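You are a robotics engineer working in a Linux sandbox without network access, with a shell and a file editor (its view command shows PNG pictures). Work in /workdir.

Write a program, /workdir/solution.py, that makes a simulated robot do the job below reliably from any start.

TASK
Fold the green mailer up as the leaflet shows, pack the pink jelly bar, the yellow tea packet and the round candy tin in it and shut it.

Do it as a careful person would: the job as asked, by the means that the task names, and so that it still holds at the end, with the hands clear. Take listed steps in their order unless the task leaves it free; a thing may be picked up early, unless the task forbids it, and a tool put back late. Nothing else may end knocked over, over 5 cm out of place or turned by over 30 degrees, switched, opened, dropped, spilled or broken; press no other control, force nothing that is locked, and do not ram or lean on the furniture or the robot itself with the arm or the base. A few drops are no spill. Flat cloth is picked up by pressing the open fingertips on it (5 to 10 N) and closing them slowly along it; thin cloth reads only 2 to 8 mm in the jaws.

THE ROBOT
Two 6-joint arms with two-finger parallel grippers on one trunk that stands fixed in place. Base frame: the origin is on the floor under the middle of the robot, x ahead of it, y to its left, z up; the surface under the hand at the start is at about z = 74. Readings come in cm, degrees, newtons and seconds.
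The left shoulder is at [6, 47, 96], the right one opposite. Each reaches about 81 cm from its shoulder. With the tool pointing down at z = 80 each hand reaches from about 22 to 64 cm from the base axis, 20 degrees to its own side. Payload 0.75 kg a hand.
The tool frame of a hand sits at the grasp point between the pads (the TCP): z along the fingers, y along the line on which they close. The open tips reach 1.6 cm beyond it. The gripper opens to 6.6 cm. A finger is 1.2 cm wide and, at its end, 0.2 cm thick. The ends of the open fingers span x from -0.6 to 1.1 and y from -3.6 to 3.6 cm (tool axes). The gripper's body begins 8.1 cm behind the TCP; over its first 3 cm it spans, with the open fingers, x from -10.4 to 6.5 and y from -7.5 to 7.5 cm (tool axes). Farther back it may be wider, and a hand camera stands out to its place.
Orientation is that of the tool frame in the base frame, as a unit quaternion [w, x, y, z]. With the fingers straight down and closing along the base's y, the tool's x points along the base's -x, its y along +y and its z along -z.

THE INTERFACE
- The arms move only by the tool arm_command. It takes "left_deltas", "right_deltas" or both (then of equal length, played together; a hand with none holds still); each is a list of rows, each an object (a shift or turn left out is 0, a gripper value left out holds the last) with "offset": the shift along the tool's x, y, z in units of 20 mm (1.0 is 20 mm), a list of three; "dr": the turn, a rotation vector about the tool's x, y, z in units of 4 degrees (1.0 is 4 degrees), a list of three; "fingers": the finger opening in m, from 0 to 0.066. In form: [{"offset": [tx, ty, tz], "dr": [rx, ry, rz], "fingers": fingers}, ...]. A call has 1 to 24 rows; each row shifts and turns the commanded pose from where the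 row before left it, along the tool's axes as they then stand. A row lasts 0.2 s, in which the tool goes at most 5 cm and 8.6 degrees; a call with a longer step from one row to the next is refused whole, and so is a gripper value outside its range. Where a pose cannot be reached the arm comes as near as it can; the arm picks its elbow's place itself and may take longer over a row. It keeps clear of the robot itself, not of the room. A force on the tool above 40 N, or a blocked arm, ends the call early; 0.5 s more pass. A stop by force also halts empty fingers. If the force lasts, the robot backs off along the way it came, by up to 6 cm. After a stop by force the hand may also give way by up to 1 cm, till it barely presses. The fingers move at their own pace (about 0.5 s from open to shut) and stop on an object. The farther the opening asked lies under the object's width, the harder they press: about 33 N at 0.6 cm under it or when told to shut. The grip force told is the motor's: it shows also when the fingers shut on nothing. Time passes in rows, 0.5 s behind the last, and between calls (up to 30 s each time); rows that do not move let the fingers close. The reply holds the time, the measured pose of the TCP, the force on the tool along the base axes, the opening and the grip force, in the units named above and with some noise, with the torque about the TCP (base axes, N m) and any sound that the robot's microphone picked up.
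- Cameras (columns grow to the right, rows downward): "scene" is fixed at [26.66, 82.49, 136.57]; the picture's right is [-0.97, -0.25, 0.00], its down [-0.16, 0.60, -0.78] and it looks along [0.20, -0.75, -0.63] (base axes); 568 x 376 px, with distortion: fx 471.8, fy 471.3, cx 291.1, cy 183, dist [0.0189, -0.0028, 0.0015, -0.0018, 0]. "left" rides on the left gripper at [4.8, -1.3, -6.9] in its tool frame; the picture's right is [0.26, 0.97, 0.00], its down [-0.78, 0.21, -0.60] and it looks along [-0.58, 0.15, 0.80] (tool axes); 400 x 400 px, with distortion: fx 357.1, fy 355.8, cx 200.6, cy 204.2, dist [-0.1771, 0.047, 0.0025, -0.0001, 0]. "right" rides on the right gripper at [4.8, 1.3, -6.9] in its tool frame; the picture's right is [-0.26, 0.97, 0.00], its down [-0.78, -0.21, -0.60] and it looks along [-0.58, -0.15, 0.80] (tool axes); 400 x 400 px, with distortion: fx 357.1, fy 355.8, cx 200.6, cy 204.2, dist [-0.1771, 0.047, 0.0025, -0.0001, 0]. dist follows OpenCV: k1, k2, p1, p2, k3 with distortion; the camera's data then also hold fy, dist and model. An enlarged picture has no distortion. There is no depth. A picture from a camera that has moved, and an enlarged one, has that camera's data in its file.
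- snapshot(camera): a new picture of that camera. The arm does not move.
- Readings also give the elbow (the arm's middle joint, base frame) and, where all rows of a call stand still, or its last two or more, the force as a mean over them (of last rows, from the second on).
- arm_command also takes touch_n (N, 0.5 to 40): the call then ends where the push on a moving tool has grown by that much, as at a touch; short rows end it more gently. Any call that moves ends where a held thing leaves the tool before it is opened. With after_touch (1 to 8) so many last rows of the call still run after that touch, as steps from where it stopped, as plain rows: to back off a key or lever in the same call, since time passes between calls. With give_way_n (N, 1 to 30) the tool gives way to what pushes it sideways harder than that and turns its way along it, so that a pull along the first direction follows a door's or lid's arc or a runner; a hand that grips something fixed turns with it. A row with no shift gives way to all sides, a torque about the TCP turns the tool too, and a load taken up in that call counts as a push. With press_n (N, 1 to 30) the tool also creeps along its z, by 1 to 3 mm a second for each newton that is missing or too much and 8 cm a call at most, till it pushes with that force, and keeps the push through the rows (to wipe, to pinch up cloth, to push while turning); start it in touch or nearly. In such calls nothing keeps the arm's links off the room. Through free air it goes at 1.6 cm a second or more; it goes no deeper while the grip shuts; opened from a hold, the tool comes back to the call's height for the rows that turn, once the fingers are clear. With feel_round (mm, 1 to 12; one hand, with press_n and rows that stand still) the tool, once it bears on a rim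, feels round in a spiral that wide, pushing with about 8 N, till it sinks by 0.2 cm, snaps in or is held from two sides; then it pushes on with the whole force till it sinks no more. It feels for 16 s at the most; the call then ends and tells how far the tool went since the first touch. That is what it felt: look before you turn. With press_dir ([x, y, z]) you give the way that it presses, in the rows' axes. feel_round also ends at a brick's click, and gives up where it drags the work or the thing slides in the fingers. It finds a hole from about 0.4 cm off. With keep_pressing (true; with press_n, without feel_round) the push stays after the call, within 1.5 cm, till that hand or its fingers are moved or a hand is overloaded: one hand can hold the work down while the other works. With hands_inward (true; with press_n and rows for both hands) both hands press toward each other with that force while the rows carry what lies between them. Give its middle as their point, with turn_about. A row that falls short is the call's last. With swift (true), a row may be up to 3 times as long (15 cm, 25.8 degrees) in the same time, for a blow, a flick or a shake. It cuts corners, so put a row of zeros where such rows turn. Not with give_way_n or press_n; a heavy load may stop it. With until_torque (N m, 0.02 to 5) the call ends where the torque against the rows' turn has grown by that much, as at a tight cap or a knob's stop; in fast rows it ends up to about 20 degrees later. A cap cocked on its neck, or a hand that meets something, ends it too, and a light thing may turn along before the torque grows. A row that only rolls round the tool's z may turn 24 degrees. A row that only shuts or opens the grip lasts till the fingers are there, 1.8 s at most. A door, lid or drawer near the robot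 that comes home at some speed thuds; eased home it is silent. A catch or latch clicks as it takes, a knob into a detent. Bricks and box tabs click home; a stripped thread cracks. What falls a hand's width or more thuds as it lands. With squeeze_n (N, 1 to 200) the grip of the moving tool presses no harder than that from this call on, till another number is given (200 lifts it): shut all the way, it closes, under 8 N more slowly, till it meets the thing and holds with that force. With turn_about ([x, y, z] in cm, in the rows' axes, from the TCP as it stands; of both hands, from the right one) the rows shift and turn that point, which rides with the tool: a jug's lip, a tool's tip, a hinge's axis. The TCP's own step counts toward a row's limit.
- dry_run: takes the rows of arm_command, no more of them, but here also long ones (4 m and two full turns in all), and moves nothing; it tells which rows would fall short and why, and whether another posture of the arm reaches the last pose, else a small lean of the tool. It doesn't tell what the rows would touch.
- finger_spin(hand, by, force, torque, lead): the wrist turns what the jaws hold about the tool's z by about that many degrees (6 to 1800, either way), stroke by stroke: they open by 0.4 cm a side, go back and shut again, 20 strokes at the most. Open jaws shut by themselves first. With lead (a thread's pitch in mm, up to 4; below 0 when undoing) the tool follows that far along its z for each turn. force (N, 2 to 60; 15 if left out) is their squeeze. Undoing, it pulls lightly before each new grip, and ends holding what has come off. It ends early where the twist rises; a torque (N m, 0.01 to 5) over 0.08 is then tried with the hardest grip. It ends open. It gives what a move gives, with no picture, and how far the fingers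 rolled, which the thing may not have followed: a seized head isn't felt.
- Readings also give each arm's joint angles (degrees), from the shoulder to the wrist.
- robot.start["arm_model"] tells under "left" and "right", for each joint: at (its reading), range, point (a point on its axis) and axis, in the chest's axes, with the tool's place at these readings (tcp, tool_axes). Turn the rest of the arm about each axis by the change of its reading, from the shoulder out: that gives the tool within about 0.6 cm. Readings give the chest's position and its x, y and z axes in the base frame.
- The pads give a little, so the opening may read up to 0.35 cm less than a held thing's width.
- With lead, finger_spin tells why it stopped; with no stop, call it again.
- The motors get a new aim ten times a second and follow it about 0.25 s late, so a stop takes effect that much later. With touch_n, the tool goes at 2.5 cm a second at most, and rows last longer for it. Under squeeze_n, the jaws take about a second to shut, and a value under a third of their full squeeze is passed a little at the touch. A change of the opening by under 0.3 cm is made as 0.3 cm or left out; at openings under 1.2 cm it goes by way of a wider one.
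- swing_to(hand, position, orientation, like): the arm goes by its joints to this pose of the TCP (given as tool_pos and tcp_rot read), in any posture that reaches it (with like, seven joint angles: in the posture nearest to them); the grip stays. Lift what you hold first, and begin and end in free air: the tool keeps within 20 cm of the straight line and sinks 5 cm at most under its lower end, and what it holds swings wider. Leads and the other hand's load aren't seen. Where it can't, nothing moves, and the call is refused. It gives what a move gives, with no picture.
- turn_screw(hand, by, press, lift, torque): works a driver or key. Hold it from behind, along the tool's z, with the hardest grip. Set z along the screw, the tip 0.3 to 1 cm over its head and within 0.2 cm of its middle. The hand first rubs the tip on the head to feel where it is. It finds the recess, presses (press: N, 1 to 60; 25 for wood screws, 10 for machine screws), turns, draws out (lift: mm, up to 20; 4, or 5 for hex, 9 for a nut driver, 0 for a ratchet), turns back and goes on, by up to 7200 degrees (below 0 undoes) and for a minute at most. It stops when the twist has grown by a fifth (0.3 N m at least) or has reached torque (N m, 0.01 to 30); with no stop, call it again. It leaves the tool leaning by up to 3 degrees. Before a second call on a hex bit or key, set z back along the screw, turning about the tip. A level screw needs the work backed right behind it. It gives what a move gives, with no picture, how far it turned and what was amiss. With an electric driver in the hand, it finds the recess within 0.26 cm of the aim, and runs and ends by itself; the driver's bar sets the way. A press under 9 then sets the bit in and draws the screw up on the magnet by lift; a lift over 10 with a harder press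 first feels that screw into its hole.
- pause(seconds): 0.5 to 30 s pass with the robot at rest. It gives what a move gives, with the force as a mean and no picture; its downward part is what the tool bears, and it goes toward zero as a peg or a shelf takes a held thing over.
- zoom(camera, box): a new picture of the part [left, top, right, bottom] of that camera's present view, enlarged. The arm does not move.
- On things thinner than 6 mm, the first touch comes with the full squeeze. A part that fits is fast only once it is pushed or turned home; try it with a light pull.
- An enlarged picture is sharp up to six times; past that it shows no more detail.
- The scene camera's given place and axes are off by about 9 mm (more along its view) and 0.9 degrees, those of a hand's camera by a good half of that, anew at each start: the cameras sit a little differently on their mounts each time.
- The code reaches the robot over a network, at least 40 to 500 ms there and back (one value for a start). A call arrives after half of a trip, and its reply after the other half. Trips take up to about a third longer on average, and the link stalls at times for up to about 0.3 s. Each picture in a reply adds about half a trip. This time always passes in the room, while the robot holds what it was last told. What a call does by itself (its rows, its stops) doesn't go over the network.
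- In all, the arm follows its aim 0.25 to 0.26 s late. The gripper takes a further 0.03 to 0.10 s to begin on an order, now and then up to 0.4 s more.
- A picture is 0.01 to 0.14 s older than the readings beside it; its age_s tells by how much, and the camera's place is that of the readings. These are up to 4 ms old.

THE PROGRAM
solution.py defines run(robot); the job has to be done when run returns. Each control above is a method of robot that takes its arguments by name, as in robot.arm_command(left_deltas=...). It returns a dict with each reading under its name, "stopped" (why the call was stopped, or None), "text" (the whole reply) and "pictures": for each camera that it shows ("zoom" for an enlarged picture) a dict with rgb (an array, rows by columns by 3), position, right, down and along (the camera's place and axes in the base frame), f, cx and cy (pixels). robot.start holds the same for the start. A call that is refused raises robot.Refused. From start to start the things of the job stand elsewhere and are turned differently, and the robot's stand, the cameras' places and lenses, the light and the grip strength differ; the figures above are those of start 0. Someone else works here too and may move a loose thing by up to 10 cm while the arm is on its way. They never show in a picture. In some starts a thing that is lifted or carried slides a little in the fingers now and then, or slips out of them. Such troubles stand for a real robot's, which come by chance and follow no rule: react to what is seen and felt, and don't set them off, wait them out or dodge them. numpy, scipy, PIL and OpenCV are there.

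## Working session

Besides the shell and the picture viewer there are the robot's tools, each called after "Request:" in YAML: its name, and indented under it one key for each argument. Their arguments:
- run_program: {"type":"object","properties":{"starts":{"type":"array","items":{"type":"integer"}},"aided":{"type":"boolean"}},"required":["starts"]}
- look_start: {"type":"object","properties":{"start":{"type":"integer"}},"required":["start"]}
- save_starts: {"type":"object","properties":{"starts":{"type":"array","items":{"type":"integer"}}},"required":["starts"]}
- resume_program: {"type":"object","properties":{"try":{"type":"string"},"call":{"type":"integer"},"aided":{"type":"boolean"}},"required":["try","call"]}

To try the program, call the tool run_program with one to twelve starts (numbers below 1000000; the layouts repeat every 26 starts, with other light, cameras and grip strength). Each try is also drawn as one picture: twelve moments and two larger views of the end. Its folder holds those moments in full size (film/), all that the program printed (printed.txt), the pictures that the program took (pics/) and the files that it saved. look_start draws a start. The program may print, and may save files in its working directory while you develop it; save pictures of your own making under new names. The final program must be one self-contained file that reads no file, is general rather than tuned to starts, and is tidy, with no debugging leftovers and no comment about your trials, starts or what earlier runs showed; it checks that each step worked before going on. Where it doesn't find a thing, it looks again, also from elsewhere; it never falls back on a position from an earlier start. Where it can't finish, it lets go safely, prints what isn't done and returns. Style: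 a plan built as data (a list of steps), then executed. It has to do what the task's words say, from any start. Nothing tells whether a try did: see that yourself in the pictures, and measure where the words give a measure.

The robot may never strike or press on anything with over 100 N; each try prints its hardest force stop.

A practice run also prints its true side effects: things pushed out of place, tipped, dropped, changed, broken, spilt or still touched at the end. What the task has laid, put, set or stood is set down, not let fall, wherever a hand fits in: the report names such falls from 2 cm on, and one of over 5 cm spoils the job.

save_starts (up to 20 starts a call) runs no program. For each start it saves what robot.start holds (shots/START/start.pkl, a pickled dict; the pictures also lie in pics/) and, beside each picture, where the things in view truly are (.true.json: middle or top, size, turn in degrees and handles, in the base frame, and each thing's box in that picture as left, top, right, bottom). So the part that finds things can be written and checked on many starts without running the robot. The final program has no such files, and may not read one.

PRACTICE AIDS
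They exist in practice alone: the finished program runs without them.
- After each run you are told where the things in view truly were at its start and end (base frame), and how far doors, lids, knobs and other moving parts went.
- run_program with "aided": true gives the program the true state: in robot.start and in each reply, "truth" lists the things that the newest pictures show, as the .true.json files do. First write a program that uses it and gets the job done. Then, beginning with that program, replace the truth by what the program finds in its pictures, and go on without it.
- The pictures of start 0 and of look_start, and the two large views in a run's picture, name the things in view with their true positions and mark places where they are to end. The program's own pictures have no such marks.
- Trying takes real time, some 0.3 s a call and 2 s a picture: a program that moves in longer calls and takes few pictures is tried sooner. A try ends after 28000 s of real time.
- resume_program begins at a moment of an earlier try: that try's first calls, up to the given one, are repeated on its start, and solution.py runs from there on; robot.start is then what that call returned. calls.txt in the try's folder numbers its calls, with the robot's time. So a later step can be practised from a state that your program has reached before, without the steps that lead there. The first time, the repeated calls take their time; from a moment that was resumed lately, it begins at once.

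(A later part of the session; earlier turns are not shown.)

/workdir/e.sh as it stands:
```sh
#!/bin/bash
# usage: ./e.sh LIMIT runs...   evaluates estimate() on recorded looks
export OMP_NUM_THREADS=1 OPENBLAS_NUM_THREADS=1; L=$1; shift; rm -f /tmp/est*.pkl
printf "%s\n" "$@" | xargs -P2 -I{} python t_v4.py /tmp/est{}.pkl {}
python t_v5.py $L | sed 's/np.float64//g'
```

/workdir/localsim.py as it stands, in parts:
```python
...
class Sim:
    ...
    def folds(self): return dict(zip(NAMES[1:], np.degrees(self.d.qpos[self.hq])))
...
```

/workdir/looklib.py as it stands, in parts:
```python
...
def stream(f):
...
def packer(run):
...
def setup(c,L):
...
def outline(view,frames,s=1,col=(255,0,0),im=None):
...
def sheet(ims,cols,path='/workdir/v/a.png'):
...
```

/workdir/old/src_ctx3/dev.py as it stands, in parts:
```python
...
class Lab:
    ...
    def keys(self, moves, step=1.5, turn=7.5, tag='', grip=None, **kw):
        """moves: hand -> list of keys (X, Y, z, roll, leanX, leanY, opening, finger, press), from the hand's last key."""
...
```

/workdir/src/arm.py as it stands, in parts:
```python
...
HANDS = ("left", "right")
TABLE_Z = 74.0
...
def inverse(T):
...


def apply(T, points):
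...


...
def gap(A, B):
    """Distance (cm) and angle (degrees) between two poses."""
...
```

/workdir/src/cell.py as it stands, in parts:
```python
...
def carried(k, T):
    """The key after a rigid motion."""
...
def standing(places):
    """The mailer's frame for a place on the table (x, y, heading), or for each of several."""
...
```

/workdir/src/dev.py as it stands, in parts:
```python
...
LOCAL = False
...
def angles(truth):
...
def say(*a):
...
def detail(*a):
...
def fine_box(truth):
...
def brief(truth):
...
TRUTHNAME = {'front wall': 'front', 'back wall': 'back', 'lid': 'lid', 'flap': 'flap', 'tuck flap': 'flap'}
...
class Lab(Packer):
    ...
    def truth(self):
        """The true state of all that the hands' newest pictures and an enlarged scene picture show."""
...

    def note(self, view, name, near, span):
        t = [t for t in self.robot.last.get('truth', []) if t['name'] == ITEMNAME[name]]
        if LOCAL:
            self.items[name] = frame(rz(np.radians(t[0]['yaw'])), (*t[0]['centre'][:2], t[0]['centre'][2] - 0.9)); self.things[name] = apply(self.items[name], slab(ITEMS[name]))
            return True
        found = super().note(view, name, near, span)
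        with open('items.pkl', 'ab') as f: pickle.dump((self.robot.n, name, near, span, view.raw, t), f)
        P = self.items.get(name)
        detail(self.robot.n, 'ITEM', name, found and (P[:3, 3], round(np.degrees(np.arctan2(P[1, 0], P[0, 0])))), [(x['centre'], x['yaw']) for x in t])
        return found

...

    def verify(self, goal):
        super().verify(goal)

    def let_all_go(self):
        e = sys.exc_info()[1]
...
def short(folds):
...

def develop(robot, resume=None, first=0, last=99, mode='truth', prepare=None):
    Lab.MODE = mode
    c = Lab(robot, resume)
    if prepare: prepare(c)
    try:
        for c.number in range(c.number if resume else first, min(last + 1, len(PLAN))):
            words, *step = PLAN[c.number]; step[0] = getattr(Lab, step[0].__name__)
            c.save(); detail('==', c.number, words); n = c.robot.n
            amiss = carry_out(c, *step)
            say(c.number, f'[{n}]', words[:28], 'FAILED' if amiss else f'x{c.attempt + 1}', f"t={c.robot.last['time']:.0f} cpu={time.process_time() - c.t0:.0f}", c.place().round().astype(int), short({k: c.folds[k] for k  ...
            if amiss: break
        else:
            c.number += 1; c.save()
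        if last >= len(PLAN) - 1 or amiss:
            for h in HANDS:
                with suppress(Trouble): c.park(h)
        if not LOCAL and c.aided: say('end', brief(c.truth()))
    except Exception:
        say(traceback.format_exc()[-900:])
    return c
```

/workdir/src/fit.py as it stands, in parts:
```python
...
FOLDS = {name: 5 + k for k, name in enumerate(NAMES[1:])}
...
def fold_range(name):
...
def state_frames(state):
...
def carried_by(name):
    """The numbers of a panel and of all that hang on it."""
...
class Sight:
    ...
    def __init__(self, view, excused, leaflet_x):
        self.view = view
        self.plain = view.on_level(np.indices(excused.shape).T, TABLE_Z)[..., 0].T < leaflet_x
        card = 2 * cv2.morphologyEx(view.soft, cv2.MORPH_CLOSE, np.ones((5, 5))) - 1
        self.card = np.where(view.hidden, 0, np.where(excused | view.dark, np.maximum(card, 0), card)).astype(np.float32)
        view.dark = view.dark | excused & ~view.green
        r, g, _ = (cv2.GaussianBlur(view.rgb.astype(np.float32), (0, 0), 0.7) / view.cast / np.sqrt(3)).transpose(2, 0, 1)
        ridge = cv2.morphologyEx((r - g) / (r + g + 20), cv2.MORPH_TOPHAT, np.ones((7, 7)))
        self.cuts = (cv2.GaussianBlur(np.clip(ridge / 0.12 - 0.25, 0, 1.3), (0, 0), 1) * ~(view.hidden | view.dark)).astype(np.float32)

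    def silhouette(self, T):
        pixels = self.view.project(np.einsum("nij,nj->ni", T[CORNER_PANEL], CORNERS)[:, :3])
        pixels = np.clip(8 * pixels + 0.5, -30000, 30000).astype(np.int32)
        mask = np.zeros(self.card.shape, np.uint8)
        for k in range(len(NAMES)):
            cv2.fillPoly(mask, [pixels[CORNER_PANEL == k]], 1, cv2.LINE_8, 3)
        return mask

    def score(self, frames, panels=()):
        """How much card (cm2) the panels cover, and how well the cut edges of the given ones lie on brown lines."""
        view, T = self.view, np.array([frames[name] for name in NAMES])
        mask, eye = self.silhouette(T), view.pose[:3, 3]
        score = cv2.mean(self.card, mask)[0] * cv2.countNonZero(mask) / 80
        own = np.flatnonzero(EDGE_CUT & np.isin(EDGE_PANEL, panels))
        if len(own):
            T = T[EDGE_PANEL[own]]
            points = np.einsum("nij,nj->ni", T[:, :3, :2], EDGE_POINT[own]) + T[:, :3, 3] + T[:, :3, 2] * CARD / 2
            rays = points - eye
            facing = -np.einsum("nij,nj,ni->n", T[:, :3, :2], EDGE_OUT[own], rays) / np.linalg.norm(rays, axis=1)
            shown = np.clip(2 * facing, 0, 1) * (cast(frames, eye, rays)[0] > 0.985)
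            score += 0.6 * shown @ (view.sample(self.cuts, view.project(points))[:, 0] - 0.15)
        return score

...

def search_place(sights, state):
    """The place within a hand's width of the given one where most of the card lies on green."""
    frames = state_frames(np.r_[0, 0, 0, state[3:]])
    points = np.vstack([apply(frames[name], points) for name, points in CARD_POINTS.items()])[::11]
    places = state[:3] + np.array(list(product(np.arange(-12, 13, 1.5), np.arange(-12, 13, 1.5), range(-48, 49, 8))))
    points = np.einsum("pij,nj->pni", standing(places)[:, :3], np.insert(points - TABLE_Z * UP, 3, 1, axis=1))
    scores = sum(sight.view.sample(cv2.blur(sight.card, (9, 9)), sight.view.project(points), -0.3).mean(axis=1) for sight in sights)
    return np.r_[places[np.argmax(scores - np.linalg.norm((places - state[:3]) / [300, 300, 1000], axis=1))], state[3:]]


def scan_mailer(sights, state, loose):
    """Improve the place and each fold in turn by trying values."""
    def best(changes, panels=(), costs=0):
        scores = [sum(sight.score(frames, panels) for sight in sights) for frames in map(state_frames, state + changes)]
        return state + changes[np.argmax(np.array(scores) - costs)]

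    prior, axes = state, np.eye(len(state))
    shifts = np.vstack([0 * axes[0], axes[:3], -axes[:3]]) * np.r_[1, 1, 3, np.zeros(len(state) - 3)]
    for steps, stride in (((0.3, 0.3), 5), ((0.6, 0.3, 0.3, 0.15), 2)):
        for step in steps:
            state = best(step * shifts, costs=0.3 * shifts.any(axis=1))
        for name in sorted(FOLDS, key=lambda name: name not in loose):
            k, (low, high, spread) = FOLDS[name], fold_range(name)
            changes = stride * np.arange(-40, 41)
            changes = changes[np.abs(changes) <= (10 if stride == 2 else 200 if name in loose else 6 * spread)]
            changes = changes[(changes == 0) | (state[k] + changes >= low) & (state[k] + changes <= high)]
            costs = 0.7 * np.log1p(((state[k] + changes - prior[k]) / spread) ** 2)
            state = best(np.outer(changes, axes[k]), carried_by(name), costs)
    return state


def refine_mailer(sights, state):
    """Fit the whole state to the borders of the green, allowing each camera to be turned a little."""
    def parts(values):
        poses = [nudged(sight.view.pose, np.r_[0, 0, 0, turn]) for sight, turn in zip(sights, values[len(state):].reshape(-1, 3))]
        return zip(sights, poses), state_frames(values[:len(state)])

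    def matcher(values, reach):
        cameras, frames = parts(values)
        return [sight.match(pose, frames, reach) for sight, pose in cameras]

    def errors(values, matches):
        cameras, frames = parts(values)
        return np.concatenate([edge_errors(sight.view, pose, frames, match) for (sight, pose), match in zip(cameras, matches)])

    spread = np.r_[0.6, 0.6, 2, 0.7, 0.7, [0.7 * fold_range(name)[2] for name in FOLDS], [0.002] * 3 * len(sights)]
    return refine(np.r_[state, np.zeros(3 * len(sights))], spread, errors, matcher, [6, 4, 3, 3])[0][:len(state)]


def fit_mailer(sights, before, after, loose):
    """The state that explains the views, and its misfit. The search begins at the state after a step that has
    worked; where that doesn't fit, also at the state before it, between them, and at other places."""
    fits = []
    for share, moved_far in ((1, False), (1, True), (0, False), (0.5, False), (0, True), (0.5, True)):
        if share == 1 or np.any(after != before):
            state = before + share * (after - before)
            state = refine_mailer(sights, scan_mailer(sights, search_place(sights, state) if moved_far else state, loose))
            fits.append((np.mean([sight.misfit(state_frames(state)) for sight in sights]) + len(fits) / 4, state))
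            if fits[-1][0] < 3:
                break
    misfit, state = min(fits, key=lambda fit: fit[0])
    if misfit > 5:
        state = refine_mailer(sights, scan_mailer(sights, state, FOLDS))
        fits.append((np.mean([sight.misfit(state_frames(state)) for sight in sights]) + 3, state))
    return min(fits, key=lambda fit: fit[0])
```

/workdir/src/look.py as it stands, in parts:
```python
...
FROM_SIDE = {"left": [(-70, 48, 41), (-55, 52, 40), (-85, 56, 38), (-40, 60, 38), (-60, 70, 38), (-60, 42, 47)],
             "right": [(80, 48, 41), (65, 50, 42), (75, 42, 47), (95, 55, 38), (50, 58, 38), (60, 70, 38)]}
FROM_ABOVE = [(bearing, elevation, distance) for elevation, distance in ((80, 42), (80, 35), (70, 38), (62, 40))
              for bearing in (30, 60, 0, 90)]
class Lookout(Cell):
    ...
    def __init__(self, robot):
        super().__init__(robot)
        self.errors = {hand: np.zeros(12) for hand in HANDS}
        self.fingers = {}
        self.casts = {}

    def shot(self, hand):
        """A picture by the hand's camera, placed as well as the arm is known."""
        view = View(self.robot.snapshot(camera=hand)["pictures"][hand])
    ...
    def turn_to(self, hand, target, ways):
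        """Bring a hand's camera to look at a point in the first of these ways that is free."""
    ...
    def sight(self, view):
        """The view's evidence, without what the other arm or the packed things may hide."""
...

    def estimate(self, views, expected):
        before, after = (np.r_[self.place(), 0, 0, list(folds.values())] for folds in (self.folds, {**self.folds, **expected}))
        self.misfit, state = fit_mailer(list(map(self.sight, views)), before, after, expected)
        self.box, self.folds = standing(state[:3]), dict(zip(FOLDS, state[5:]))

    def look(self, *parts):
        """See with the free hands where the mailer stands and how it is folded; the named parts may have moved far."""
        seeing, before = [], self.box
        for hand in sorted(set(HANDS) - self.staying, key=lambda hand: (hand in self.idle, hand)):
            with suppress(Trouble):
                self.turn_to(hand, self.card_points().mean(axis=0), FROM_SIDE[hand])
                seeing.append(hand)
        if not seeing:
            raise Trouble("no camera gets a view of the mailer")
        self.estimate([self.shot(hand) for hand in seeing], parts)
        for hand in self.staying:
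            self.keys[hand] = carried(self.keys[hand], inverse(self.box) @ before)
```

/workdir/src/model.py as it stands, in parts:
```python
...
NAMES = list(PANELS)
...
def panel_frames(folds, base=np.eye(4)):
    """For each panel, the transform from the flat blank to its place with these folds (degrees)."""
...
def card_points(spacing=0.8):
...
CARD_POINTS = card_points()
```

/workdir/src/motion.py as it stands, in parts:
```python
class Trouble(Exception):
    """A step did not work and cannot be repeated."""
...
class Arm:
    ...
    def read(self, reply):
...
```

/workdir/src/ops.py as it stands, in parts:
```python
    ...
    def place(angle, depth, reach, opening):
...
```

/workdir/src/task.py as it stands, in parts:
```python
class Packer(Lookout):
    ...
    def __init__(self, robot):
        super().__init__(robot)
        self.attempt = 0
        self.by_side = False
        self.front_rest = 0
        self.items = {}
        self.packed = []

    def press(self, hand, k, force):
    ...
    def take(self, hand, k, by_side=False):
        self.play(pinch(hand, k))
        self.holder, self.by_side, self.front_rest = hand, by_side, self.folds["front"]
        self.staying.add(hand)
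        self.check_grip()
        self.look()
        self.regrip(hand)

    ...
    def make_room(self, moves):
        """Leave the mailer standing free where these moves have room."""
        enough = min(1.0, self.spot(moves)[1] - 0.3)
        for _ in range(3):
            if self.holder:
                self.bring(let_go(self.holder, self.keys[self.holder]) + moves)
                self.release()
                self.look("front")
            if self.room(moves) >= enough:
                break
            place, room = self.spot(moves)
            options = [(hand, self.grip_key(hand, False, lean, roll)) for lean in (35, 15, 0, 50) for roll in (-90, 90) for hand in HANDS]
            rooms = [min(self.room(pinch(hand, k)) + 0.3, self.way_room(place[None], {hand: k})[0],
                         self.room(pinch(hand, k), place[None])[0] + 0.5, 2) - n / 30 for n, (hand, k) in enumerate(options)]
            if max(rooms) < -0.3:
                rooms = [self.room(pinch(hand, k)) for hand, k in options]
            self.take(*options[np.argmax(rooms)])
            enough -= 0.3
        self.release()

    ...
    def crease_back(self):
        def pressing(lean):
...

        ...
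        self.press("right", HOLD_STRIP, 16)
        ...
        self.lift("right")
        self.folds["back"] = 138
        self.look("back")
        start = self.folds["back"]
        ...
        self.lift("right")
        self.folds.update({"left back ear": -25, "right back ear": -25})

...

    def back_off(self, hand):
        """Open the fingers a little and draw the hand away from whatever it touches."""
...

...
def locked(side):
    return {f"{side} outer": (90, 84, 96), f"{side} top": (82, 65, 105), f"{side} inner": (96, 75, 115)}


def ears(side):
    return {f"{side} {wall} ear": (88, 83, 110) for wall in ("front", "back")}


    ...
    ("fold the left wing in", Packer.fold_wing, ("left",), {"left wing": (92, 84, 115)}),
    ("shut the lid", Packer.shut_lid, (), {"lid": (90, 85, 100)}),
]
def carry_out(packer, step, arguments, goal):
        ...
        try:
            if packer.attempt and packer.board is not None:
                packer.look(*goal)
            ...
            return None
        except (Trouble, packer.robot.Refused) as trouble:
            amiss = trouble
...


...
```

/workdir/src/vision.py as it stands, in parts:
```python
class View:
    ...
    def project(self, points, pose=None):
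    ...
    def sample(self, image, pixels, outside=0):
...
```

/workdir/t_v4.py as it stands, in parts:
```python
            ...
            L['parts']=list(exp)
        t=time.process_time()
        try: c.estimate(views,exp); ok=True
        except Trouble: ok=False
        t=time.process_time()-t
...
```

View /workdir/v/a.png

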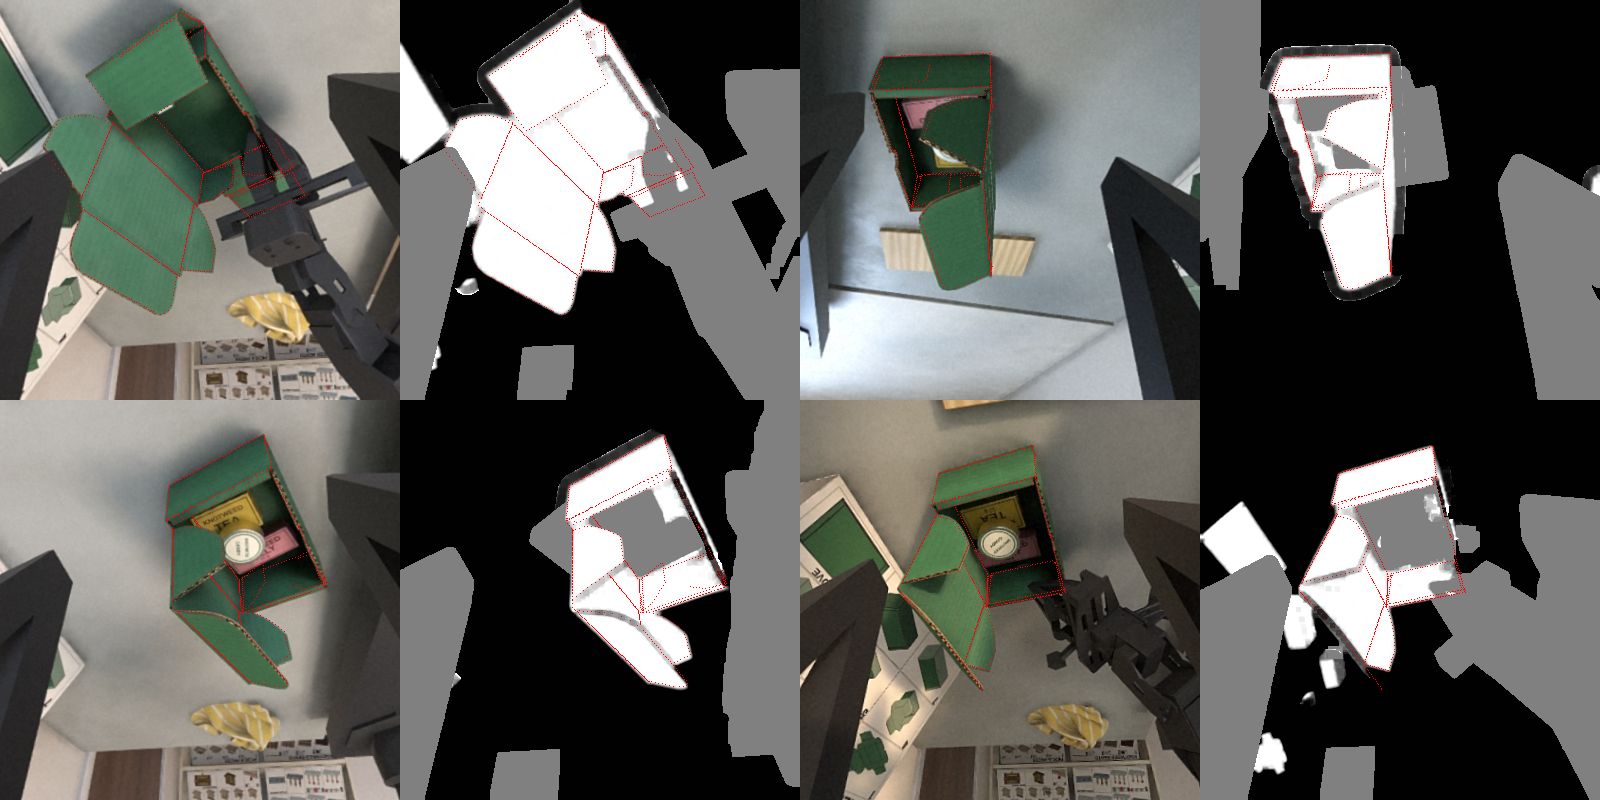

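```bash
cd /workdir; python - <<'E'
p='src/fit.py'; s=open(p).read()
s=s.replace("np.indices(excused.shape).T, TABLE_Z)[..., 0].T < leaflet_x","np.dstack(np.indices(excused.shape)[::-1]), TABLE_Z)[..., 0] < leaflet_x")
s=s.replace('''        self.card = np.where(view.hidden, 0, np.where(excused | view.dark, np.maximum(card, 0), card)).astype(np.float32)
''','''        unsure = excused | view.dark | (cv2.blur(view.rgb, (3, 3)).max(axis=2) < 28)
        self.card = np.where(view.hidden, 0, np.where(unsure, np.maximum(card, 0), card)).astype(np.float32)
''')
s=s.replace("view.dark = view.dark | excused & ~view.green","view.dark = view.dark | unsure & ~view.green")
s=s.replace("def scan_mailer(sights, state, loose):","def scan_mailer(sights, state, loose, fixed):")
s=s.replace("for name in sorted(FOLDS, key=lambda name: name not in loose):","for name in sorted((name for name in FOLDS if name not in fixed), key=lambda name: name not in loose):")
s=s.replace("costs = 0.7 * np.log1p(","costs = (0.7 if name in loose else 1.0) * np.log1p(")
s=s.replace("def refine_mailer(sights, state):","def refine_mailer(sights, state, fixed):")
s=s.replace("    spread = np.r_[0.6, 0.6, 2, 0.7, 0.7, [0.7 * fold_range(name)[2] for name in FOLDS], [0.002] * 3 * len(sights)]",
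"    folds = [0.5 if name in fixed else 0.7 * fold_range(name)[2] for name in FOLDS]\n    spread = np.r_[0.6, 0.6, 2, 0.7, 0.7, folds, [0.002] * 3 * len(sights)]")
old=s[s.index('def fit_mailer'):]
new='''def fit_mailer(sights, before, after, loose, fixed):
    """The misfit of the state that best explains the views, and that state. The search begins at the state after
    a step that has worked; where that doesn't fit, also at the state before it, between them, and at other places."""
    def fit(state, loose, handicap):
        state = refine_mailer(sights, scan_mailer(sights, state, loose, fixed), fixed)
        return np.mean([sight.misfit(state_frames(state)) for sight in sights]) + handicap, state

    fits = []
    for share, moved_far in ((1, False), (1, True), (0, False), (0.5, False), (0, True), (0.5, True)):
        if share == 1 or np.any(after != before):
            state = before + share * (after - before)
            fits.append(fit(search_place(sights, state) if moved_far else state, loose, len(fits) / 2))
            if fits[-1][0] < 4:
                return fits[-1]
    best = min(fits, key=lambda fit: fit[0])
    return min(best, fit(best[1], FOLDS, 5), key=lambda fit: fit[0])
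'''
s=s.replace(old,new)
open(p,'w').write(s)

p='src/look.py'; s=open(p).read()
old=s[s.index('    def estimate'):]
new='''    def estimate(self, views, expected):
        """Take the mailer's place and folds from these views; gives the misfit (cm2)."""
        before, after = (np.r_[self.place(), 0, 0, list(folds.values())] for folds in (self.folds, self.folds | expected))
        misfit, state = fit_mailer(list(map(self.sight, views)), before, after, expected, self.fixed)
        if misfit < 120:
            self.box, self.folds = standing(state[:3]), dict(zip(FOLDS, state[5:])) | self.fixed
        return misfit

    def views_of_mailer(self, ways):
        seeing = []
        for hand in sorted(set(HANDS) - self.staying, key=lambda hand: (hand in self.idle, hand)):
            with suppress(Trouble):
                self.turn_to(hand, self.card_points().mean(axis=0), ways[hand])
                seeing.append(hand)
        return [self.shot(hand) for hand in seeing]

    def look(self, expected=None):
        """See with the free hands where the mailer stands and how it is folded, given some folds that are expected
        to have changed. Where it has moved far or isn't seen well, look again, then from elsewhere."""
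        before, misfit = self.box, np.inf
        for ways in (FROM_SIDE, FROM_ELSEWHERE, FROM_AFAR):
            last, views = self.box, self.views_of_mailer(ways)
            if views:
                misfit = self.estimate(views, expected or {})
                if misfit < 12 and gap(last, self.box)[0] < 3:
                    break
        for hand in self.staying:
            self.keys[hand] = carried(self.keys[hand], inverse(self.box) @ before)
        if misfit > 45:
            raise Trouble("the mailer is not seen well")
        if self.staying - set(self.load) and gap(before, self.box)[0] > 3:
            raise Trouble("the mailer has moved from under the hand")
'''
s=s.replace(old,new)
s=s.replace('''FROM_ABOVE = [''','''FROM_ELSEWHERE = {hand: ways[2:] + ways[:2] for hand, ways in FROM_SIDE.items()}
FROM_AFAR = {hand: [(bearing, 55, 52) for bearing, _, _ in ways] + ways for hand, ways in FROM_SIDE.items()}
FROM_ABOVE = [''')
s=s.replace('''        self.casts = {}
''','''        self.casts = {}
        self.fixed = {}
        self.packed = []
''')
open(p,'w').write(s)

p='src/task.py'; s=open(p).read()
s=s.replace("        self.items = {}\n        self.packed = []\n","        self.items = {}\n")
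s=s.replace('self.look("front")','self.look()')
s=s.replace('''        self.folds["back"] = 138
        self.look("back")''','''        self.look({"back": 138})''')
old=s[s.index('    def verify'):s.index('    def back_off')]
new='''    def check(self, goal):
        """Look at the folds that a step should have made; gives what is amiss, or None."""
        self.look({name: expected for name, (expected, _, _) in goal.items()})
        for name, (_, low, high) in goal.items():
            if not low <= self.folds[name] <= high:
                return f"the {name} panel stands at {self.folds[name]:.0f} degrees"
        for side in HANDS:
            if f"{side} top" in goal:
                self.fixed |= {name: goal[name][0] for name in locked(side)} | dict.fromkeys(["front", "back", *ears(side)], 90)
                self.folds |= self.fixed

'''
s=s.replace(old,new)
old=s[s.index('            if packer.attempt and packer.board'):s.index('        except (Trouble, packer.robot')]
new='''            if packer.attempt and packer.board is not None and not packer.check(goal) and goal:
                return None
            step(packer, *arguments)
            if goal and (fault := packer.check(goal)):
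                raise Trouble(fault)
            return None
'''
s=s.replace(old,new)
s=s.replace('''{f"{side} outer": (90, 84, 96), f"{side} top": (82, 65, 105), f"{side} inner": (96, 75, 115)}''','''{f"{side} outer": (90, 82, 98), f"{side} top": (81, 65, 105), f"{side} inner": (98, 75, 115)}''')
s=s.replace('''(88, 83, 110) for wall''','''(89, 83, 125) for wall''')
s=s.replace('''{"lid": (90, 85, 100)}''','''{"lid": (90, 85, 100), "flap": (88, 80, 130)}''')
s=s.replace('''        self.folds.update({"left back ear": -25, "right back ear": -25})''','''        self.folds.update({"left back ear": -20, "right back ear": -20})''')
open(p,'w').write(s)

p='src/dev.py'; s=open(p).read()
old=s[s.index('    def estimate'):s.index('    def note')]
new='''    def estimate(self, views, expected):
        prior = self.box, dict(self.folds)
        t = self.truth() if self.aided else []
        if not LOCAL:
            with open('looks.pkl', 'ab') as f:
                pickle.dump(dict(n=self.robot.n, number=self.number, raws={v.hand: v.raw for v in views}, box=prior[0], folds=prior[1], parts=list(expected), expected=expected, fixed=dict(self.fixed), truth=t, shift=self.shift,
                                 staying=set(self.staying), holder=self.holder, by_side=self.by_side, keys=dict(self.keys)), f)
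        true = {TRUTHNAME[k]: v for k, v in angles(t).items()}
        if self.MODE == 'truth':
            self.box = self.shift @ fine_box(t); self.folds.update(expected | true)
            d = inverse(prior[0]) @ self.box
            detail(self.robot.n, 'LOOK', 'moved', d[:2, 3], round(np.degrees(np.arctan2(d[1, 0], d[0, 0])), 1), brief(t))
            return 0
        misfit = super().estimate(views, expected)
        miss = ''
        if any(x['name'] == 'green mailer' for x in t):
            d = inverse(self.shift @ fine_box(t)) @ self.box
            miss = f"miss {d[:2, 3]} {np.degrees(np.arctan2(d[1, 0], d[0, 0])):.1f} true " + short({k: v or 3 for k, v in true.items() if abs(self.folds[k] - v) > 3})
        detail(self.robot.n, 'LOOK', ''.join(v.hand[0] for v in views), f'm{misfit:.0f}', self.place().round(1), short({k: v for k, v in self.folds.items() if k not in self.fixed}), miss)
        return misfit

'''
s=s.replace(old,new)
s=s.replace('''    def verify(self, goal):
        super().verify(goal)

''','')
s=s.replace("mode='truth', prepare","mode='vision', prepare").replace("Lab.MODE = mode","Lab.MODE = 'truth' if LOCAL else mode")
s=s.replace("if not LOCAL and c.aided: say('end', brief(c.truth()))","if not LOCAL: say('end', brief(c.truth()) if c.aided else short(c.folds))")
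open(p,'w').write(s)

s=open('t_v4.py').read()
s=s.replace("        t=time.process_time()\n        try: c.estimate(views,exp); ok=True\n        except Trouble: ok=False","""        c.fixed={}
        for side,n in (('right',8),('left',11)):
            if L['number']>n: c.fixed|={k:v[0] for k,v in locked(side).items()}|dict.fromkeys(['front','back',*ears(side)],90)
        if 'expected' in L and not MODE: exp,c.fixed,c.folds=L['expected'],L['fixed'],dict(L['folds'])
        c.folds|=c.fixed
        t=time.process_time(); b=c.box; c.misfit=c.estimate(views,exp); ok=True
        if gap(b,c.box)[0]>3 or c.misfit>12:
            b,f0=c.box,c.folds; views=setup(c,L); c.box,c.folds=b,f0; c.misfit=c.estimate(views,exp)""")
open('t_v4.py','w').write(s)
E
sed -i "s/'vision','look'/'vision','fit','look'/" localsim.py; grep -n "'vision'" localsim.py | cut -c1-200; sed -i 's/c.estimate(views,{p:c.folds\[p\] for p in L\[.parts.\]})/c.fixed=L.get("fixed",{}); c.misfit=c.estimate(views,L.get("expected") or {p:c.folds[p] for p in L["parts"]})/' t_v6.py; sed -i 's/with suppress(Trouble): c.estimate(views,{p:c.folds\[p\] for p in L\[.parts.\]})/c.fixed=L.get("fixed",{}); c.misfit=c.estimate(views,L.get("expected") or {p:c.folds[p] for p in L["parts"]})/' t_v8.py; ./e.sh 1.6 $(cd runs; ls -d 061*)
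```

```text
279:def load(name, base=('arm', 'model', 'motion', 'cell', 'vision', 'look', 'ops', 'task', 'dev')):
349 cpu 0.88 mean [ 0.   -0.05  0.06] p50/90/99 [[0.05 0.15 0.24]
 [0.08 0.22 0.45]
 [0.24 0.57 0.84]] misfit [0.   1.8  3.56]
b 32 ((0.3), (4.0), (6.0)) | all [0.6 1.7 4. ]
fl 0 0 | all [1.3 3.9 7.6]
f 73 ((0.9), (2.2), (6.0)) | all [0.9 2.3 7. ]
lbe 8 ((0.8), (2.3), (2.0)) | all [ 1.3  3.5 18.8]
lfe 12 ((0.7), (2.9), (5.0)) | all [0.9 3.1 6.4]
li 7 ((-2.3), (3.8), (4.0)) | all [ 0.4  2.9 13.6]
lo 9 ((0.2), (1.6), (4.0)) | all [0.4 1.  2.6]
lt 7 ((1.1), (7.4), (12.0)) | all [ 0.3  1.6 13.8]
lw 0 0 | all [ 1.1  2.6 10.9]
l 8 ((-0.2), (0.7), (1.0)) | all [0.7 2.1 6.7]
rbe 13 ((3.8), (5.5), (11.0)) | all [ 1.   3.  15.1]
rfe 13 ((1.9), (5.7), (7.0)) | all [0.6 2.3 5.4]
ri 5 ((-2.2), (2.6), (3.0)) | all [0.2 1.2 2.5]
ro 10 ((0.2), (1.6), (3.0)) | all [0.4 1.2 1.9]
rt 5 ((1.0), (1.4), (2.0)) | all [0.3 0.9 1.9]
rw 0 0 | all [ 0.8  3.6 28.1]
1:0 16 s 6 r [0.1 0.  0.2] m1 [0] lbe=88>88/-29
1:0 28 s 11 lr lo lt li [-0.   0.1 -0.1] m8 [0] lt=0>31/43
1:6 46 s 20 l [-0.1 -0.2 -0.8] m0 [0] rw=92>92/122
1:6 51 s 20 l [-0.1 -0.1 -0.6] m0 [0] rw=92>92/120
1:6 56 s 20 l [-0.1 -0.1 -0.6] m0 [0] rw=92>92/120
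1:14 15 s 5 r [ 0. -0.  0.] m0 [0] lbe=-3>-3/-32
1:21 14 s 4 lr b [0.  0.  0.4] m4 [0] rbe=0>3/-16
1:21 22 s 6 r rfe rbe [0.  0.1 0.1] m1 [0] rbe=88>101/90
1:17 20 s 4 lr b [0.  0.  0.3] m3 [0] lbe=-4>22/-1
```

```bash
cd /workdir; MODE=fail ./e.sh 1.8 061_start7 061_start22 061_start14 061_start21 | grep -v "| all"; MODE=move ./e.sh 2 061_start7 061_start22 061_start14 061_start0 | grep -v "| all"
```

```text
66 cpu 0.7 mean [-0.01 -0.04  0.06] p50/90/99 [[0.04 0.13 0.21]
 [0.09 0.25 0.4 ]
 [0.2  0.54 1.04]] misfit [0.   2.39 3.49]
1:14 15 s 5 r lfe lbe [ 0. -0.  0.] m0 [0] lfe=-1>89/-1 lbe=-3>89/-32
1:14 22 s 6 l rfe rbe [ 0.  -0.2 -0.1] m0 [0] rfe=-1>89/-1
1:21 17 s 5 l lfe lbe [ 0.1 -0.1  0.2] m0 [0] lfe=-0>91/-0
1:21 21 s 6 r rfe rbe [0.  0.1 0.3] m3 [1] rfe=-0>89/-0
1:21 24 s 6 l rfe rbe [ 0.  -0.2  0.1] m0 [0] rfe=20>89/20
1:21 30 s 6 r rfe rbe [-0.  -0.   0.1] m2 [0] rfe=23>89/23
1:22 20 s 8 r ro rt ri [ 0.   0.1 -0.6] m2 [0] ro=25>-2/25
1:7 6 s 3 l b [-0.  -0.1  0.1] m1 [1] lbe=0>-35/0
1:7 12 s 5 l lfe lbe [-0.1 -0.1  0.3] m0 [0] lfe=-0>91/-0
1:7 16 s 6 r rfe rbe [-0.1  0.   0.1] m3 [0] rfe=-0>89/-0
1:7 19 s 8 r ro rt ri [-0.1  0.   0.1] m4 [0] ro=25>-2/25
87 cpu 3.19 mean [ 0.46 -0.1   1.11] p50/90/99 [[ 0.11  1.52  4.73]
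 [ 0.11  0.93  7.19]
 [ 0.38  9.2  29.39]] misfit [ 0.91 25.35 70.58]
1:0 14 s 5 l lfe lbe [ 8.1 -2.3 29. ] m70 [0] f=87>-1/86 rfe=-1>-28/-1 ro=0>36/0 rbe=-34>4/-26 lfe=88>-34/90 l=-2>40/-3
1:0 16 s 6 r [  3.9   0.7 -16.9] m48 [0] f=69>39/70 lfe=90>60/90 lbe=88>86/-29 l=-3>26/-3
1:0 18 s 6 r rfe rbe [ 1.1  0.7 -5.8] m12 [0] rfe=88>75/90 lbe=-29>12/-29 lw=10>49/10
1:0 20 s 8 r [-0.5 -0.6  3. ] m5 [1] lbe=-29>14/-29
1:14 18 s 5 l [-0.1  0.6  3.8] m37 [0] rbe=-32>-8/-32
1:14 22 s 6 l [ 1.5 -1.2  9.5] m25 [0] rbe=-32>8/-32 rw=0>55/0
1:14 24 s 6 r [ 1.2 -0.5 -5.9] m9 [0] lw=11>-12/11
1:14 28 s 8 r [-0.4 -0.1  2.4] m21 [0] lbe=88>23/88 ro=25>-0/25
1:14 34 s 10 l lo [ 1.8  0.1 12.3] m13 [0] lo=25>-1/25
1:14 36 s 11 l lo lt li [ 0.5 -0.2  2.6] m5 [1] li=96>0/99 lt=82>-2/80 lo=90>65/90
1:14 38 s 12 l [ 2.2 -0.2  0.5] m36 [0] rw=1>45/1
1:14 42 s 14 l [  4.2  -7.4 -10.9] m152 [0]
1:22 14 s 5 l [ 1.6 -1.1  9.6] m27 [0] rbe=-24>11/-24 rw=0>57/0 lo=0>24/0
1:22 28 s 11 l lo lt li [ 1.  -1.5 10.4] m12 [1] lo=90>52/90
1:22 34 s 15 r fl [ 0.2 -0.1 -2.1] m9 [0] lw=10>42/10
1:7 6 s 3 l [ 0.  -0.1 -0. ] m0 [1] lbe=0>-33/0
1:7 12 s 5 l [ 1.5 -0.9  7.3] m21 [0] rw=0>51/0 rbe=-32>11/-32
1:7 16 s 6 r [ 1.4  1.9 -7.2] m31 [0]
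1:7 20 s 8 r ro rt ri [-0.9  0.2  4.4] m9 [0] ri=96>1/98 rt=82>-0/81 ro=90>73/90
1:7 24 s 10 l [ 1.4 -1.1  9.3] m21 [0]
1:7 26 s 11 l [ 1.2 -1.   7.2] m16 [1]
1:7 30 s 13 l [ 0.1 -0.2  2.3] m19 [0]
1:7 32 s 15 r [4.  7.2 9.2] m126 [0]
1:7 38 s 18 l lw [ 4.   0.2 31.9] m71 [0] l=-14>29/-16
```

```bash
cd /workdir; python - <<'E'
p='src/fit.py'; s=open(p).read()
s=s.replace("[:, 0] - 0.15)","[:, 0] - 0.25)")
old=s[s.index('def search_place'):s.index('def refine_mailer')]
new='''def total_score(sights, state, panels=()):
    frames = state_frames(state)
    return sum(sight.score(frames, panels) for sight in sights)


def search_place(sights, state):
    """The state moved, by a hand's width or so, to where it covers most of the card that is seen."""
    frames = panel_frames({name: state[k] for name, k in FOLDS.items()})
    points = np.vstack([apply(frames[name], points) for name, points in CARD_POINTS.items()])[::11]
    places = state[:3] + np.array(list(product(np.arange(-12, 13, 1.5), np.arange(-12, 13, 1.5), range(-48, 49, 8))))
    points = np.einsum("pij,nj->pni", standing(places)[:, :3], np.insert(points, 3, 1, axis=1))
    rough = sum(sight.view.sample(cv2.blur(sight.card, (9, 9)), sight.view.project(points)).mean(axis=1) for sight in sights)

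    def loss(place):
        return -total_score(sights, np.r_[place, state[3:]])

    places = sorted(places[np.argsort(-rough)[:240:2]], key=loss)
    simplex = np.vstack([np.zeros(3), np.diag([1.5, 1.5, 8])])
    fits = [minimize(loss, place, method="Nelder-Mead", options={"initial_simplex": place + simplex, "maxfev": 70})
            for place in places[:4]]
    return np.r_[min(fits, key=lambda fit: fit.fun).x, state[3:]]


def surprise(name, angles, likely):
    """What it costs that a fold stands at these angles, given some likely states."""
    away = np.abs(np.subtract.outer(angles, likely[:, FOLDS[name]])).min(axis=-1)
    return 0.8 * np.log1p((away / fold_range(name)[2]) ** 2)


def scan_mailer(sights, state, likely, loose, fixed):
    """Improve the place and each fold in turn by trying values."""
    def best(changes, panels=(), costs=0):
        return state + changes[np.argmax(np.array([total_score(sights, tried, panels) for tried in state + changes]) - costs)]

    axes = np.eye(len(state))
    shifts = np.vstack([0 * axes[0], axes[:3], -axes[:3]]) * np.r_[1, 1, 3, np.zeros(len(state) - 3)]
    for steps, stride in (((0.3, 0.3), 5), ((0.6, 0.3, 0.3, 0.15), 2)):
        for step in steps:
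            state = best(step * shifts, costs=0.3 * shifts.any(axis=1))
        for name in sorted((name for name in FOLDS if name not in fixed), key=lambda name: name not in loose):
            k, (low, high, spread) = FOLDS[name], fold_range(name)
            changes = stride * np.arange(-40, 41)
            changes = changes[np.abs(changes) <= (10 if stride == 2 else 200 if name in loose else 6 * spread)]
            changes = changes[(changes == 0) | (state[k] + changes >= low) & (state[k] + changes <= high)]
            state = best(np.outer(changes, axes[k]), carried_by(name), surprise(name, state[k] + changes, likely))
    return state


'''
s=s.replace(old,new)
old=s[s.index('def fit_mailer'):]
new='''def fit_mailer(sights, likely, loose, fixed):
    """The state that best explains the views, and its misfit. The search begins at each of the likely states;
    where none fits, it tries other places, and then lets every fold be loose."""
    def fit(state, loose):
        state = refine_mailer(sights, scan_mailer(sights, state, likely, loose, fixed), fixed)
        score = total_score(sights, state, range(len(NAMES))) - sum(surprise(name, state[k], likely) for name, k in FOLDS.items())
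        return score, np.mean([sight.misfit(state_frames(state)) for sight in sights]), state

    def best(fits):
        return max(fits, key=lambda fit: fit[0])

    found = best(fit(state, loose) for state in likely)
    if found[1] > 4:
        found = best([found] + [fit(search_place(sights, state), loose) for state in likely])
    if found[1] > 6:
        found = best([found, fit(search_place(sights, found[2]), FOLDS)])
    return found[2], found[1]
'''
s=s.replace(old,new)
open(p,'w').write(s)
p='src/look.py'; s=open(p).read()
old=s[s.index('        misfit, state = fit_mailer'):s.index('        return misfit')]
new='''        likely = np.linspace(after, before, 1 + min(2, int(np.abs(after - before).max() / 12)))
        state, misfit = fit_mailer(list(map(self.sight, views)), likely, expected, self.fixed)
        if misfit < 160:
            self.box = standing(state[:3])
        if misfit < 25 and np.linalg.norm(state[:2] - before[:2]) < 3:
            self.folds = dict(zip(FOLDS, state[5:])) | self.fixed
'''
s=s.replace(old,new).replace("if misfit > 45:","if misfit >= 25:")
open(p,'w').write(s)
E
sed -i "s/'vision', 'look'/'vision', 'fit', 'look'/" localsim.py
MODE=fail ./e.sh 1.8 061_start7 061_start22 061_start14 061_start21 | grep -v "| all"; MODE=move ./e.sh 2 061_start7 061_start22 061_start14 061_start0 | grep -v "| all"
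```

```text
66 cpu 1.53 mean [ 0.   -0.04  0.04] p50/90/99 [[0.04 0.13 0.2 ]
 [0.09 0.25 0.41]
 [0.23 0.54 0.82]] misfit [0.   1.66 3.17]
1:14 15 s 5 r lfe lbe [0.  0.  0.1] m0 [0] lbe=-3>-3/-32
1:7 12 s 5 l lfe lbe [-0.1 -0.1  0.1] m0 [0] lfe=-0>91/-0
87 cpu 3.26 mean [-0.   -0.06 -0.  ] p50/90/99 [[0.07 0.19 0.44]
 [0.08 0.27 0.4 ]
 [0.23 0.62 1.13]] misfit [0.   2.38 4.06]
1:0 16 s 6 r [0.1 0.  0.2] m1 [0] lbe=88>86/-29
1:0 30 s 11 lr lo lt li [0.  0.1 0. ] m5 [0] lt=43>41/53
```

```bash
cd /workdir; cat > t_v9.py <<'E'
exec(open('looklib.py').read())
ims=[]
for run,k,name in (('061_start7',12,'left front ear'),('061_start21',17,'left front ear'),('061_start7',16,'right front ear')):
    c=packer(run); L=list(stream(f'runs/{run}/looks.pkl'))[k]; views=setup(c,L); c.estimate(views,{})
    s=c.sight(views[0]); st=np.r_[c.place(),0,0,list(c.folds.values())]; sc=[]
    for a in range(-30,121,10):
        st[FOLDS[name]]=a; sc.append((total_score([s],st),total_score([s],st,carried_by(name))))
    sc=np.array(sc); print((sc[:,0]-sc[3,0]).round(1),'\n',(sc[:,1]-sc[:,0]).round(1))
    fr=panel_frames(c.folds,c.box)
    ims+=[outline(views[0],fr),np.dstack([(s.cuts*190).astype(np.uint8)]*3)]
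sheet(ims,4)
E
python t_v9.py
```

```text
[-8.5 -6.3 -3.9  0.   1.5  1.5  1.5  1.5  1.5  1.5  1.5  1.5  1.5  1.5  1.5  1.5] 
 [-2.6 -2.7 -2.6 -1.3 -2.8 -2.9 -2.8 -2.8 -2.6 -2.5 -2.1 -2.1 -2.1 -2.1 -2.1 -2.1]
[-7.8 -6.1 -3.8  0.  -0.3 -1.3 -1.3 -1.3 -1.3 -1.3 -1.3 -1.3 -1.3 -1.3 -1.3 -1.3] 
 [-2.4 -2.5 -2.4 -1.3 -2.7 -2.8 -2.8 -2.8 -2.7 -2.6 -1.9 -2.1 -2.1 -2.1 -2.1 -2.1]
[-11.7  -8.6  -4.9   0.   -1.   -2.6  -2.6  -2.6  -2.6  -2.6  -2.6  -2.6  -2.6  -2.6  -2.6  -2.6] 
 [-2.5 -2.7 -2.7 -2.2 -3.  -3.1 -3.1 -3.  -2.9 -2.8 -2.6 -2.3 -2.2 -2.1 -2.1 -2.1]
```

View /workdir/v/a.png

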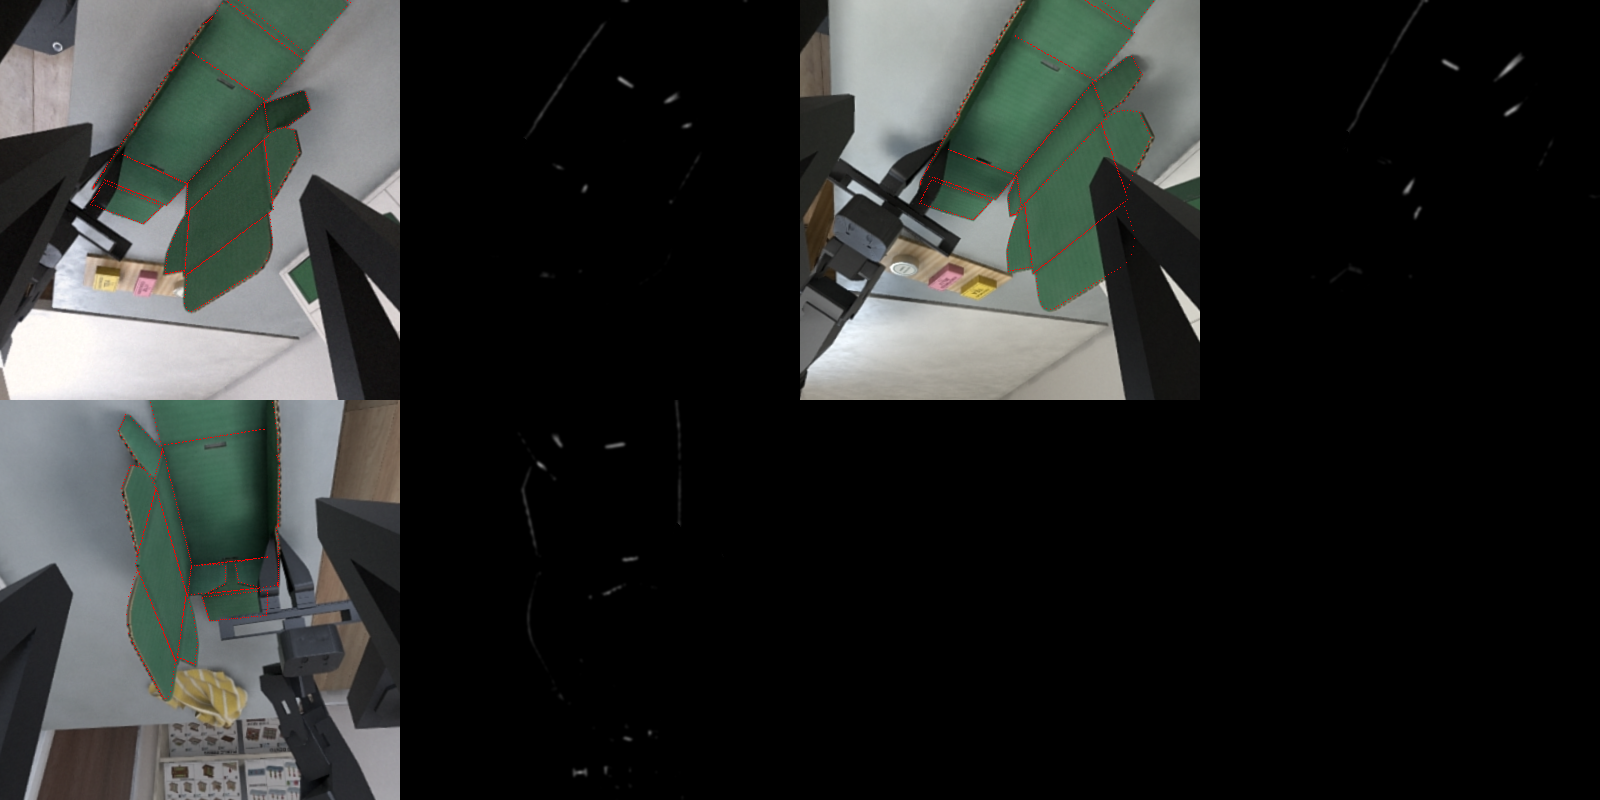

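```bash
cd /workdir; python - <<'E'
p='src/fit.py'; s=open(p).read()
old=s[s.index('        card = 2 * cv2'):s.index('    def silhouette')]
new='''        unsure = excused | view.dark | (cv2.blur(view.rgb, (3, 3)).max(axis=2) < 28)
        view.dark = view.dark | unsure & ~view.green
        green = cv2.morphologyEx(view.soft, cv2.MORPH_CLOSE, np.ones((5, 5)))
        r, g, _ = (cv2.GaussianBlur(view.rgb.astype(np.float32), (0, 0), 0.7) / view.cast / np.sqrt(3)).transpose(2, 0, 1)
        ridge = cv2.morphologyEx((r - g) / (r + g + 20), cv2.MORPH_TOPHAT, np.ones((7, 7)))
        cuts = np.clip(ridge / (0.05 + 0.07 * green) - 0.3, 0, 1.3) * (r > 0.8 * g) * ~(view.hidden | view.dark)
        self.cuts = cv2.GaussianBlur(cuts.astype(np.float32), (0, 0), 1)
        card = 2 * np.maximum(green, np.minimum(1.5 * self.cuts, 1)) - 1
        self.card = np.where(view.hidden, 0, np.where(unsure, np.maximum(card, 0), card)).astype(np.float32)

'''
s=s.replace(old,new); open(p,'w').write(s)
E
python t_v9.py;  MODE=fail ./e.sh 1.8 061_start7 061_start22 061_start14 061_start21 061_start0 061_start6| grep -v "| all"; ./e.sh 1.5 061_start7 061_start22 061_start14 061_start21 061_start0 061_start17
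```

```text
[-7.9 -5.7 -2.4  0.  -0.9 -0.9 -0.9 -0.9 -0.9 -0.9 -0.9 -0.9 -0.9 -0.9 -0.9 -0.9] 
 [-2.3 -2.3 -1.9  4.  -2.1 -2.5 -2.6 -2.6 -2.5 -2.4 -2.  -2.  -2.  -2.  -2.  -2. ]
[-7.  -4.3 -1.1  0.  -2.2 -2.7 -2.7 -2.7 -2.7 -2.7 -2.7 -2.7 -2.7 -2.7 -2.7 -2.7] 
 [-2.3 -2.2 -1.7  2.6 -2.4 -2.7 -2.7 -2.7 -2.6 -2.5 -1.9 -2.1 -2.1 -2.1 -2.1 -2.1]
[-10.7  -6.9  -2.5   0.   -2.   -3.8  -3.8  -3.8  -3.8  -3.8  -3.8  -3.8  -3.8  -3.8  -3.8  -3.8] 
 [-2.3 -2.3 -2.1  1.2 -2.6 -2.9 -2.9 -2.9 -2.9 -2.7 -2.6 -2.2 -2.1 -2.1 -2.1 -2.1]
104 cpu 1.44 mean [-0.01 -0.07  0.06] p50/90/99 [[0.05 0.16 0.23]
 [0.1  0.23 0.7 ]
 [0.2  0.54 0.78]] misfit [0.   0.07 1.04]
1:0 16 s 6 r rfe rbe [ 0.1 -0.   0.2] m0 [0] lbe=88>88/-29
1:0 31 s 11 l lo lt li [ 0.  -0.   0.3] m0 [0] lfe=90>114/89
1:6 46 s 20 l l fl [-0.  -0.2 -0.5] m0 [0] rw=92>92/122
1:6 51 s 20 l l fl [-0.  -0.1 -0.2] m0 [0] rw=92>92/120
1:6 56 s 20 l l fl [-0.1 -0.1 -0.6] m0 [0] rw=92>92/120
1:14 15 s 5 r lfe lbe [ 0. -0. -0.] m0 [0] lbe=-3>-1/-32
236 cpu 1.17 mean [ 0.02 -0.07 -0.03] p50/90/99 [[0.05 0.17 0.3 ]
 [0.08 0.25 0.62]
 [0.23 0.54 0.82]] misfit [0.   0.22 2.09]
b 23 ((0.9), (4.2), (58.0)) | all [0.6 1.6 4.2]
fl 0 0 | all [1.1 3.  4.4]
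f 47 ((0.5), (2.0), (2.0)) | all [0.7 1.8 3.2]
lbe 4 ((1.6), (2.0), (2.0)) | all [ 1.5  3.7 19.4]
lfe 5 ((2.6), (4.0), (5.0)) | all [0.9 3.2 5.8]
li 6 ((-2.7), (26.3), (49.0)) | all [0.4 1.4 3.6]
lo 7 ((0.1), (1.1), (2.0)) | all [0.4 1.1 2.3]
lt 6 ((-5.2), (39.6), (41.0)) | all [ 0.3  1.2 25.7]
lw 0 0 | all [1.  2.6 7.3]
l 1 ((-2.1), (2.1), (2.0)) | all [0.8 2.3 7. ]
rbe 12 ((3.3), (4.7), (5.0)) | all [1.  3.1 5. ]
rfe 12 ((1.8), (3.8), (5.0)) | all [0.6 2.2 6. ]
ri 4 ((-26.1), (83.5), (98.0)) | all [ 0.2  1.  10.5]
ro 8 ((-0.2), (8.5), (25.0)) | all [0.4 1.2 2. ]
rt 4 ((0.6), (28.2), (40.0)) | all [0.2 0.8 2.2]
rw 0 0 | all [0.9 3.1 6.8]
1:0 16 s 6 r [ 0.1 -0.   0.2] m0 [0] lbe=88>88/-29
1:0 29 s 11 l [-0.  -0.8  0.5] m0 [1]
1:0 31 s 11 l [ 0.  -0.   0.3] m0 [0] lfe=90>114/89
1:14 14 s 4 lr b [0.  0.  0.1] m2 [0] rbe=0>-16/-32
1:14 15 s 5 r [ 0. -0. -0.] m0 [0] lbe=-3>-1/-32
1:14 29 s 8 r ro rt ri [-0.   0.   0.1] m0 [0] ri=96>0/98
1:14 36 s 11 l lo lt li [-0.  -0.2  0.6] m0 [1] lt=82>42/80
1:17 16 s 4 lr b [  6.1  -0.8 -20.9] m125 [0] b=138>138/80
1:17 21 s 4 l [-0.2  0.   0.1] m5 [0] f=66>23/66
1:22 19 s 7 r ro [ 0.1 -0.  -0.5] m0 [0] ro=25>-0/25
1:22 28 s 11 l lo lt li [-0.3 -0.4 -0.2] m0 [1] li=96>48/97 lt=82>41/82
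1:7 20 s 8 r ro rt ri [-0.1  0.2 -0. ] m0 [0] ri=96>48/98 rt=82>41/81
```

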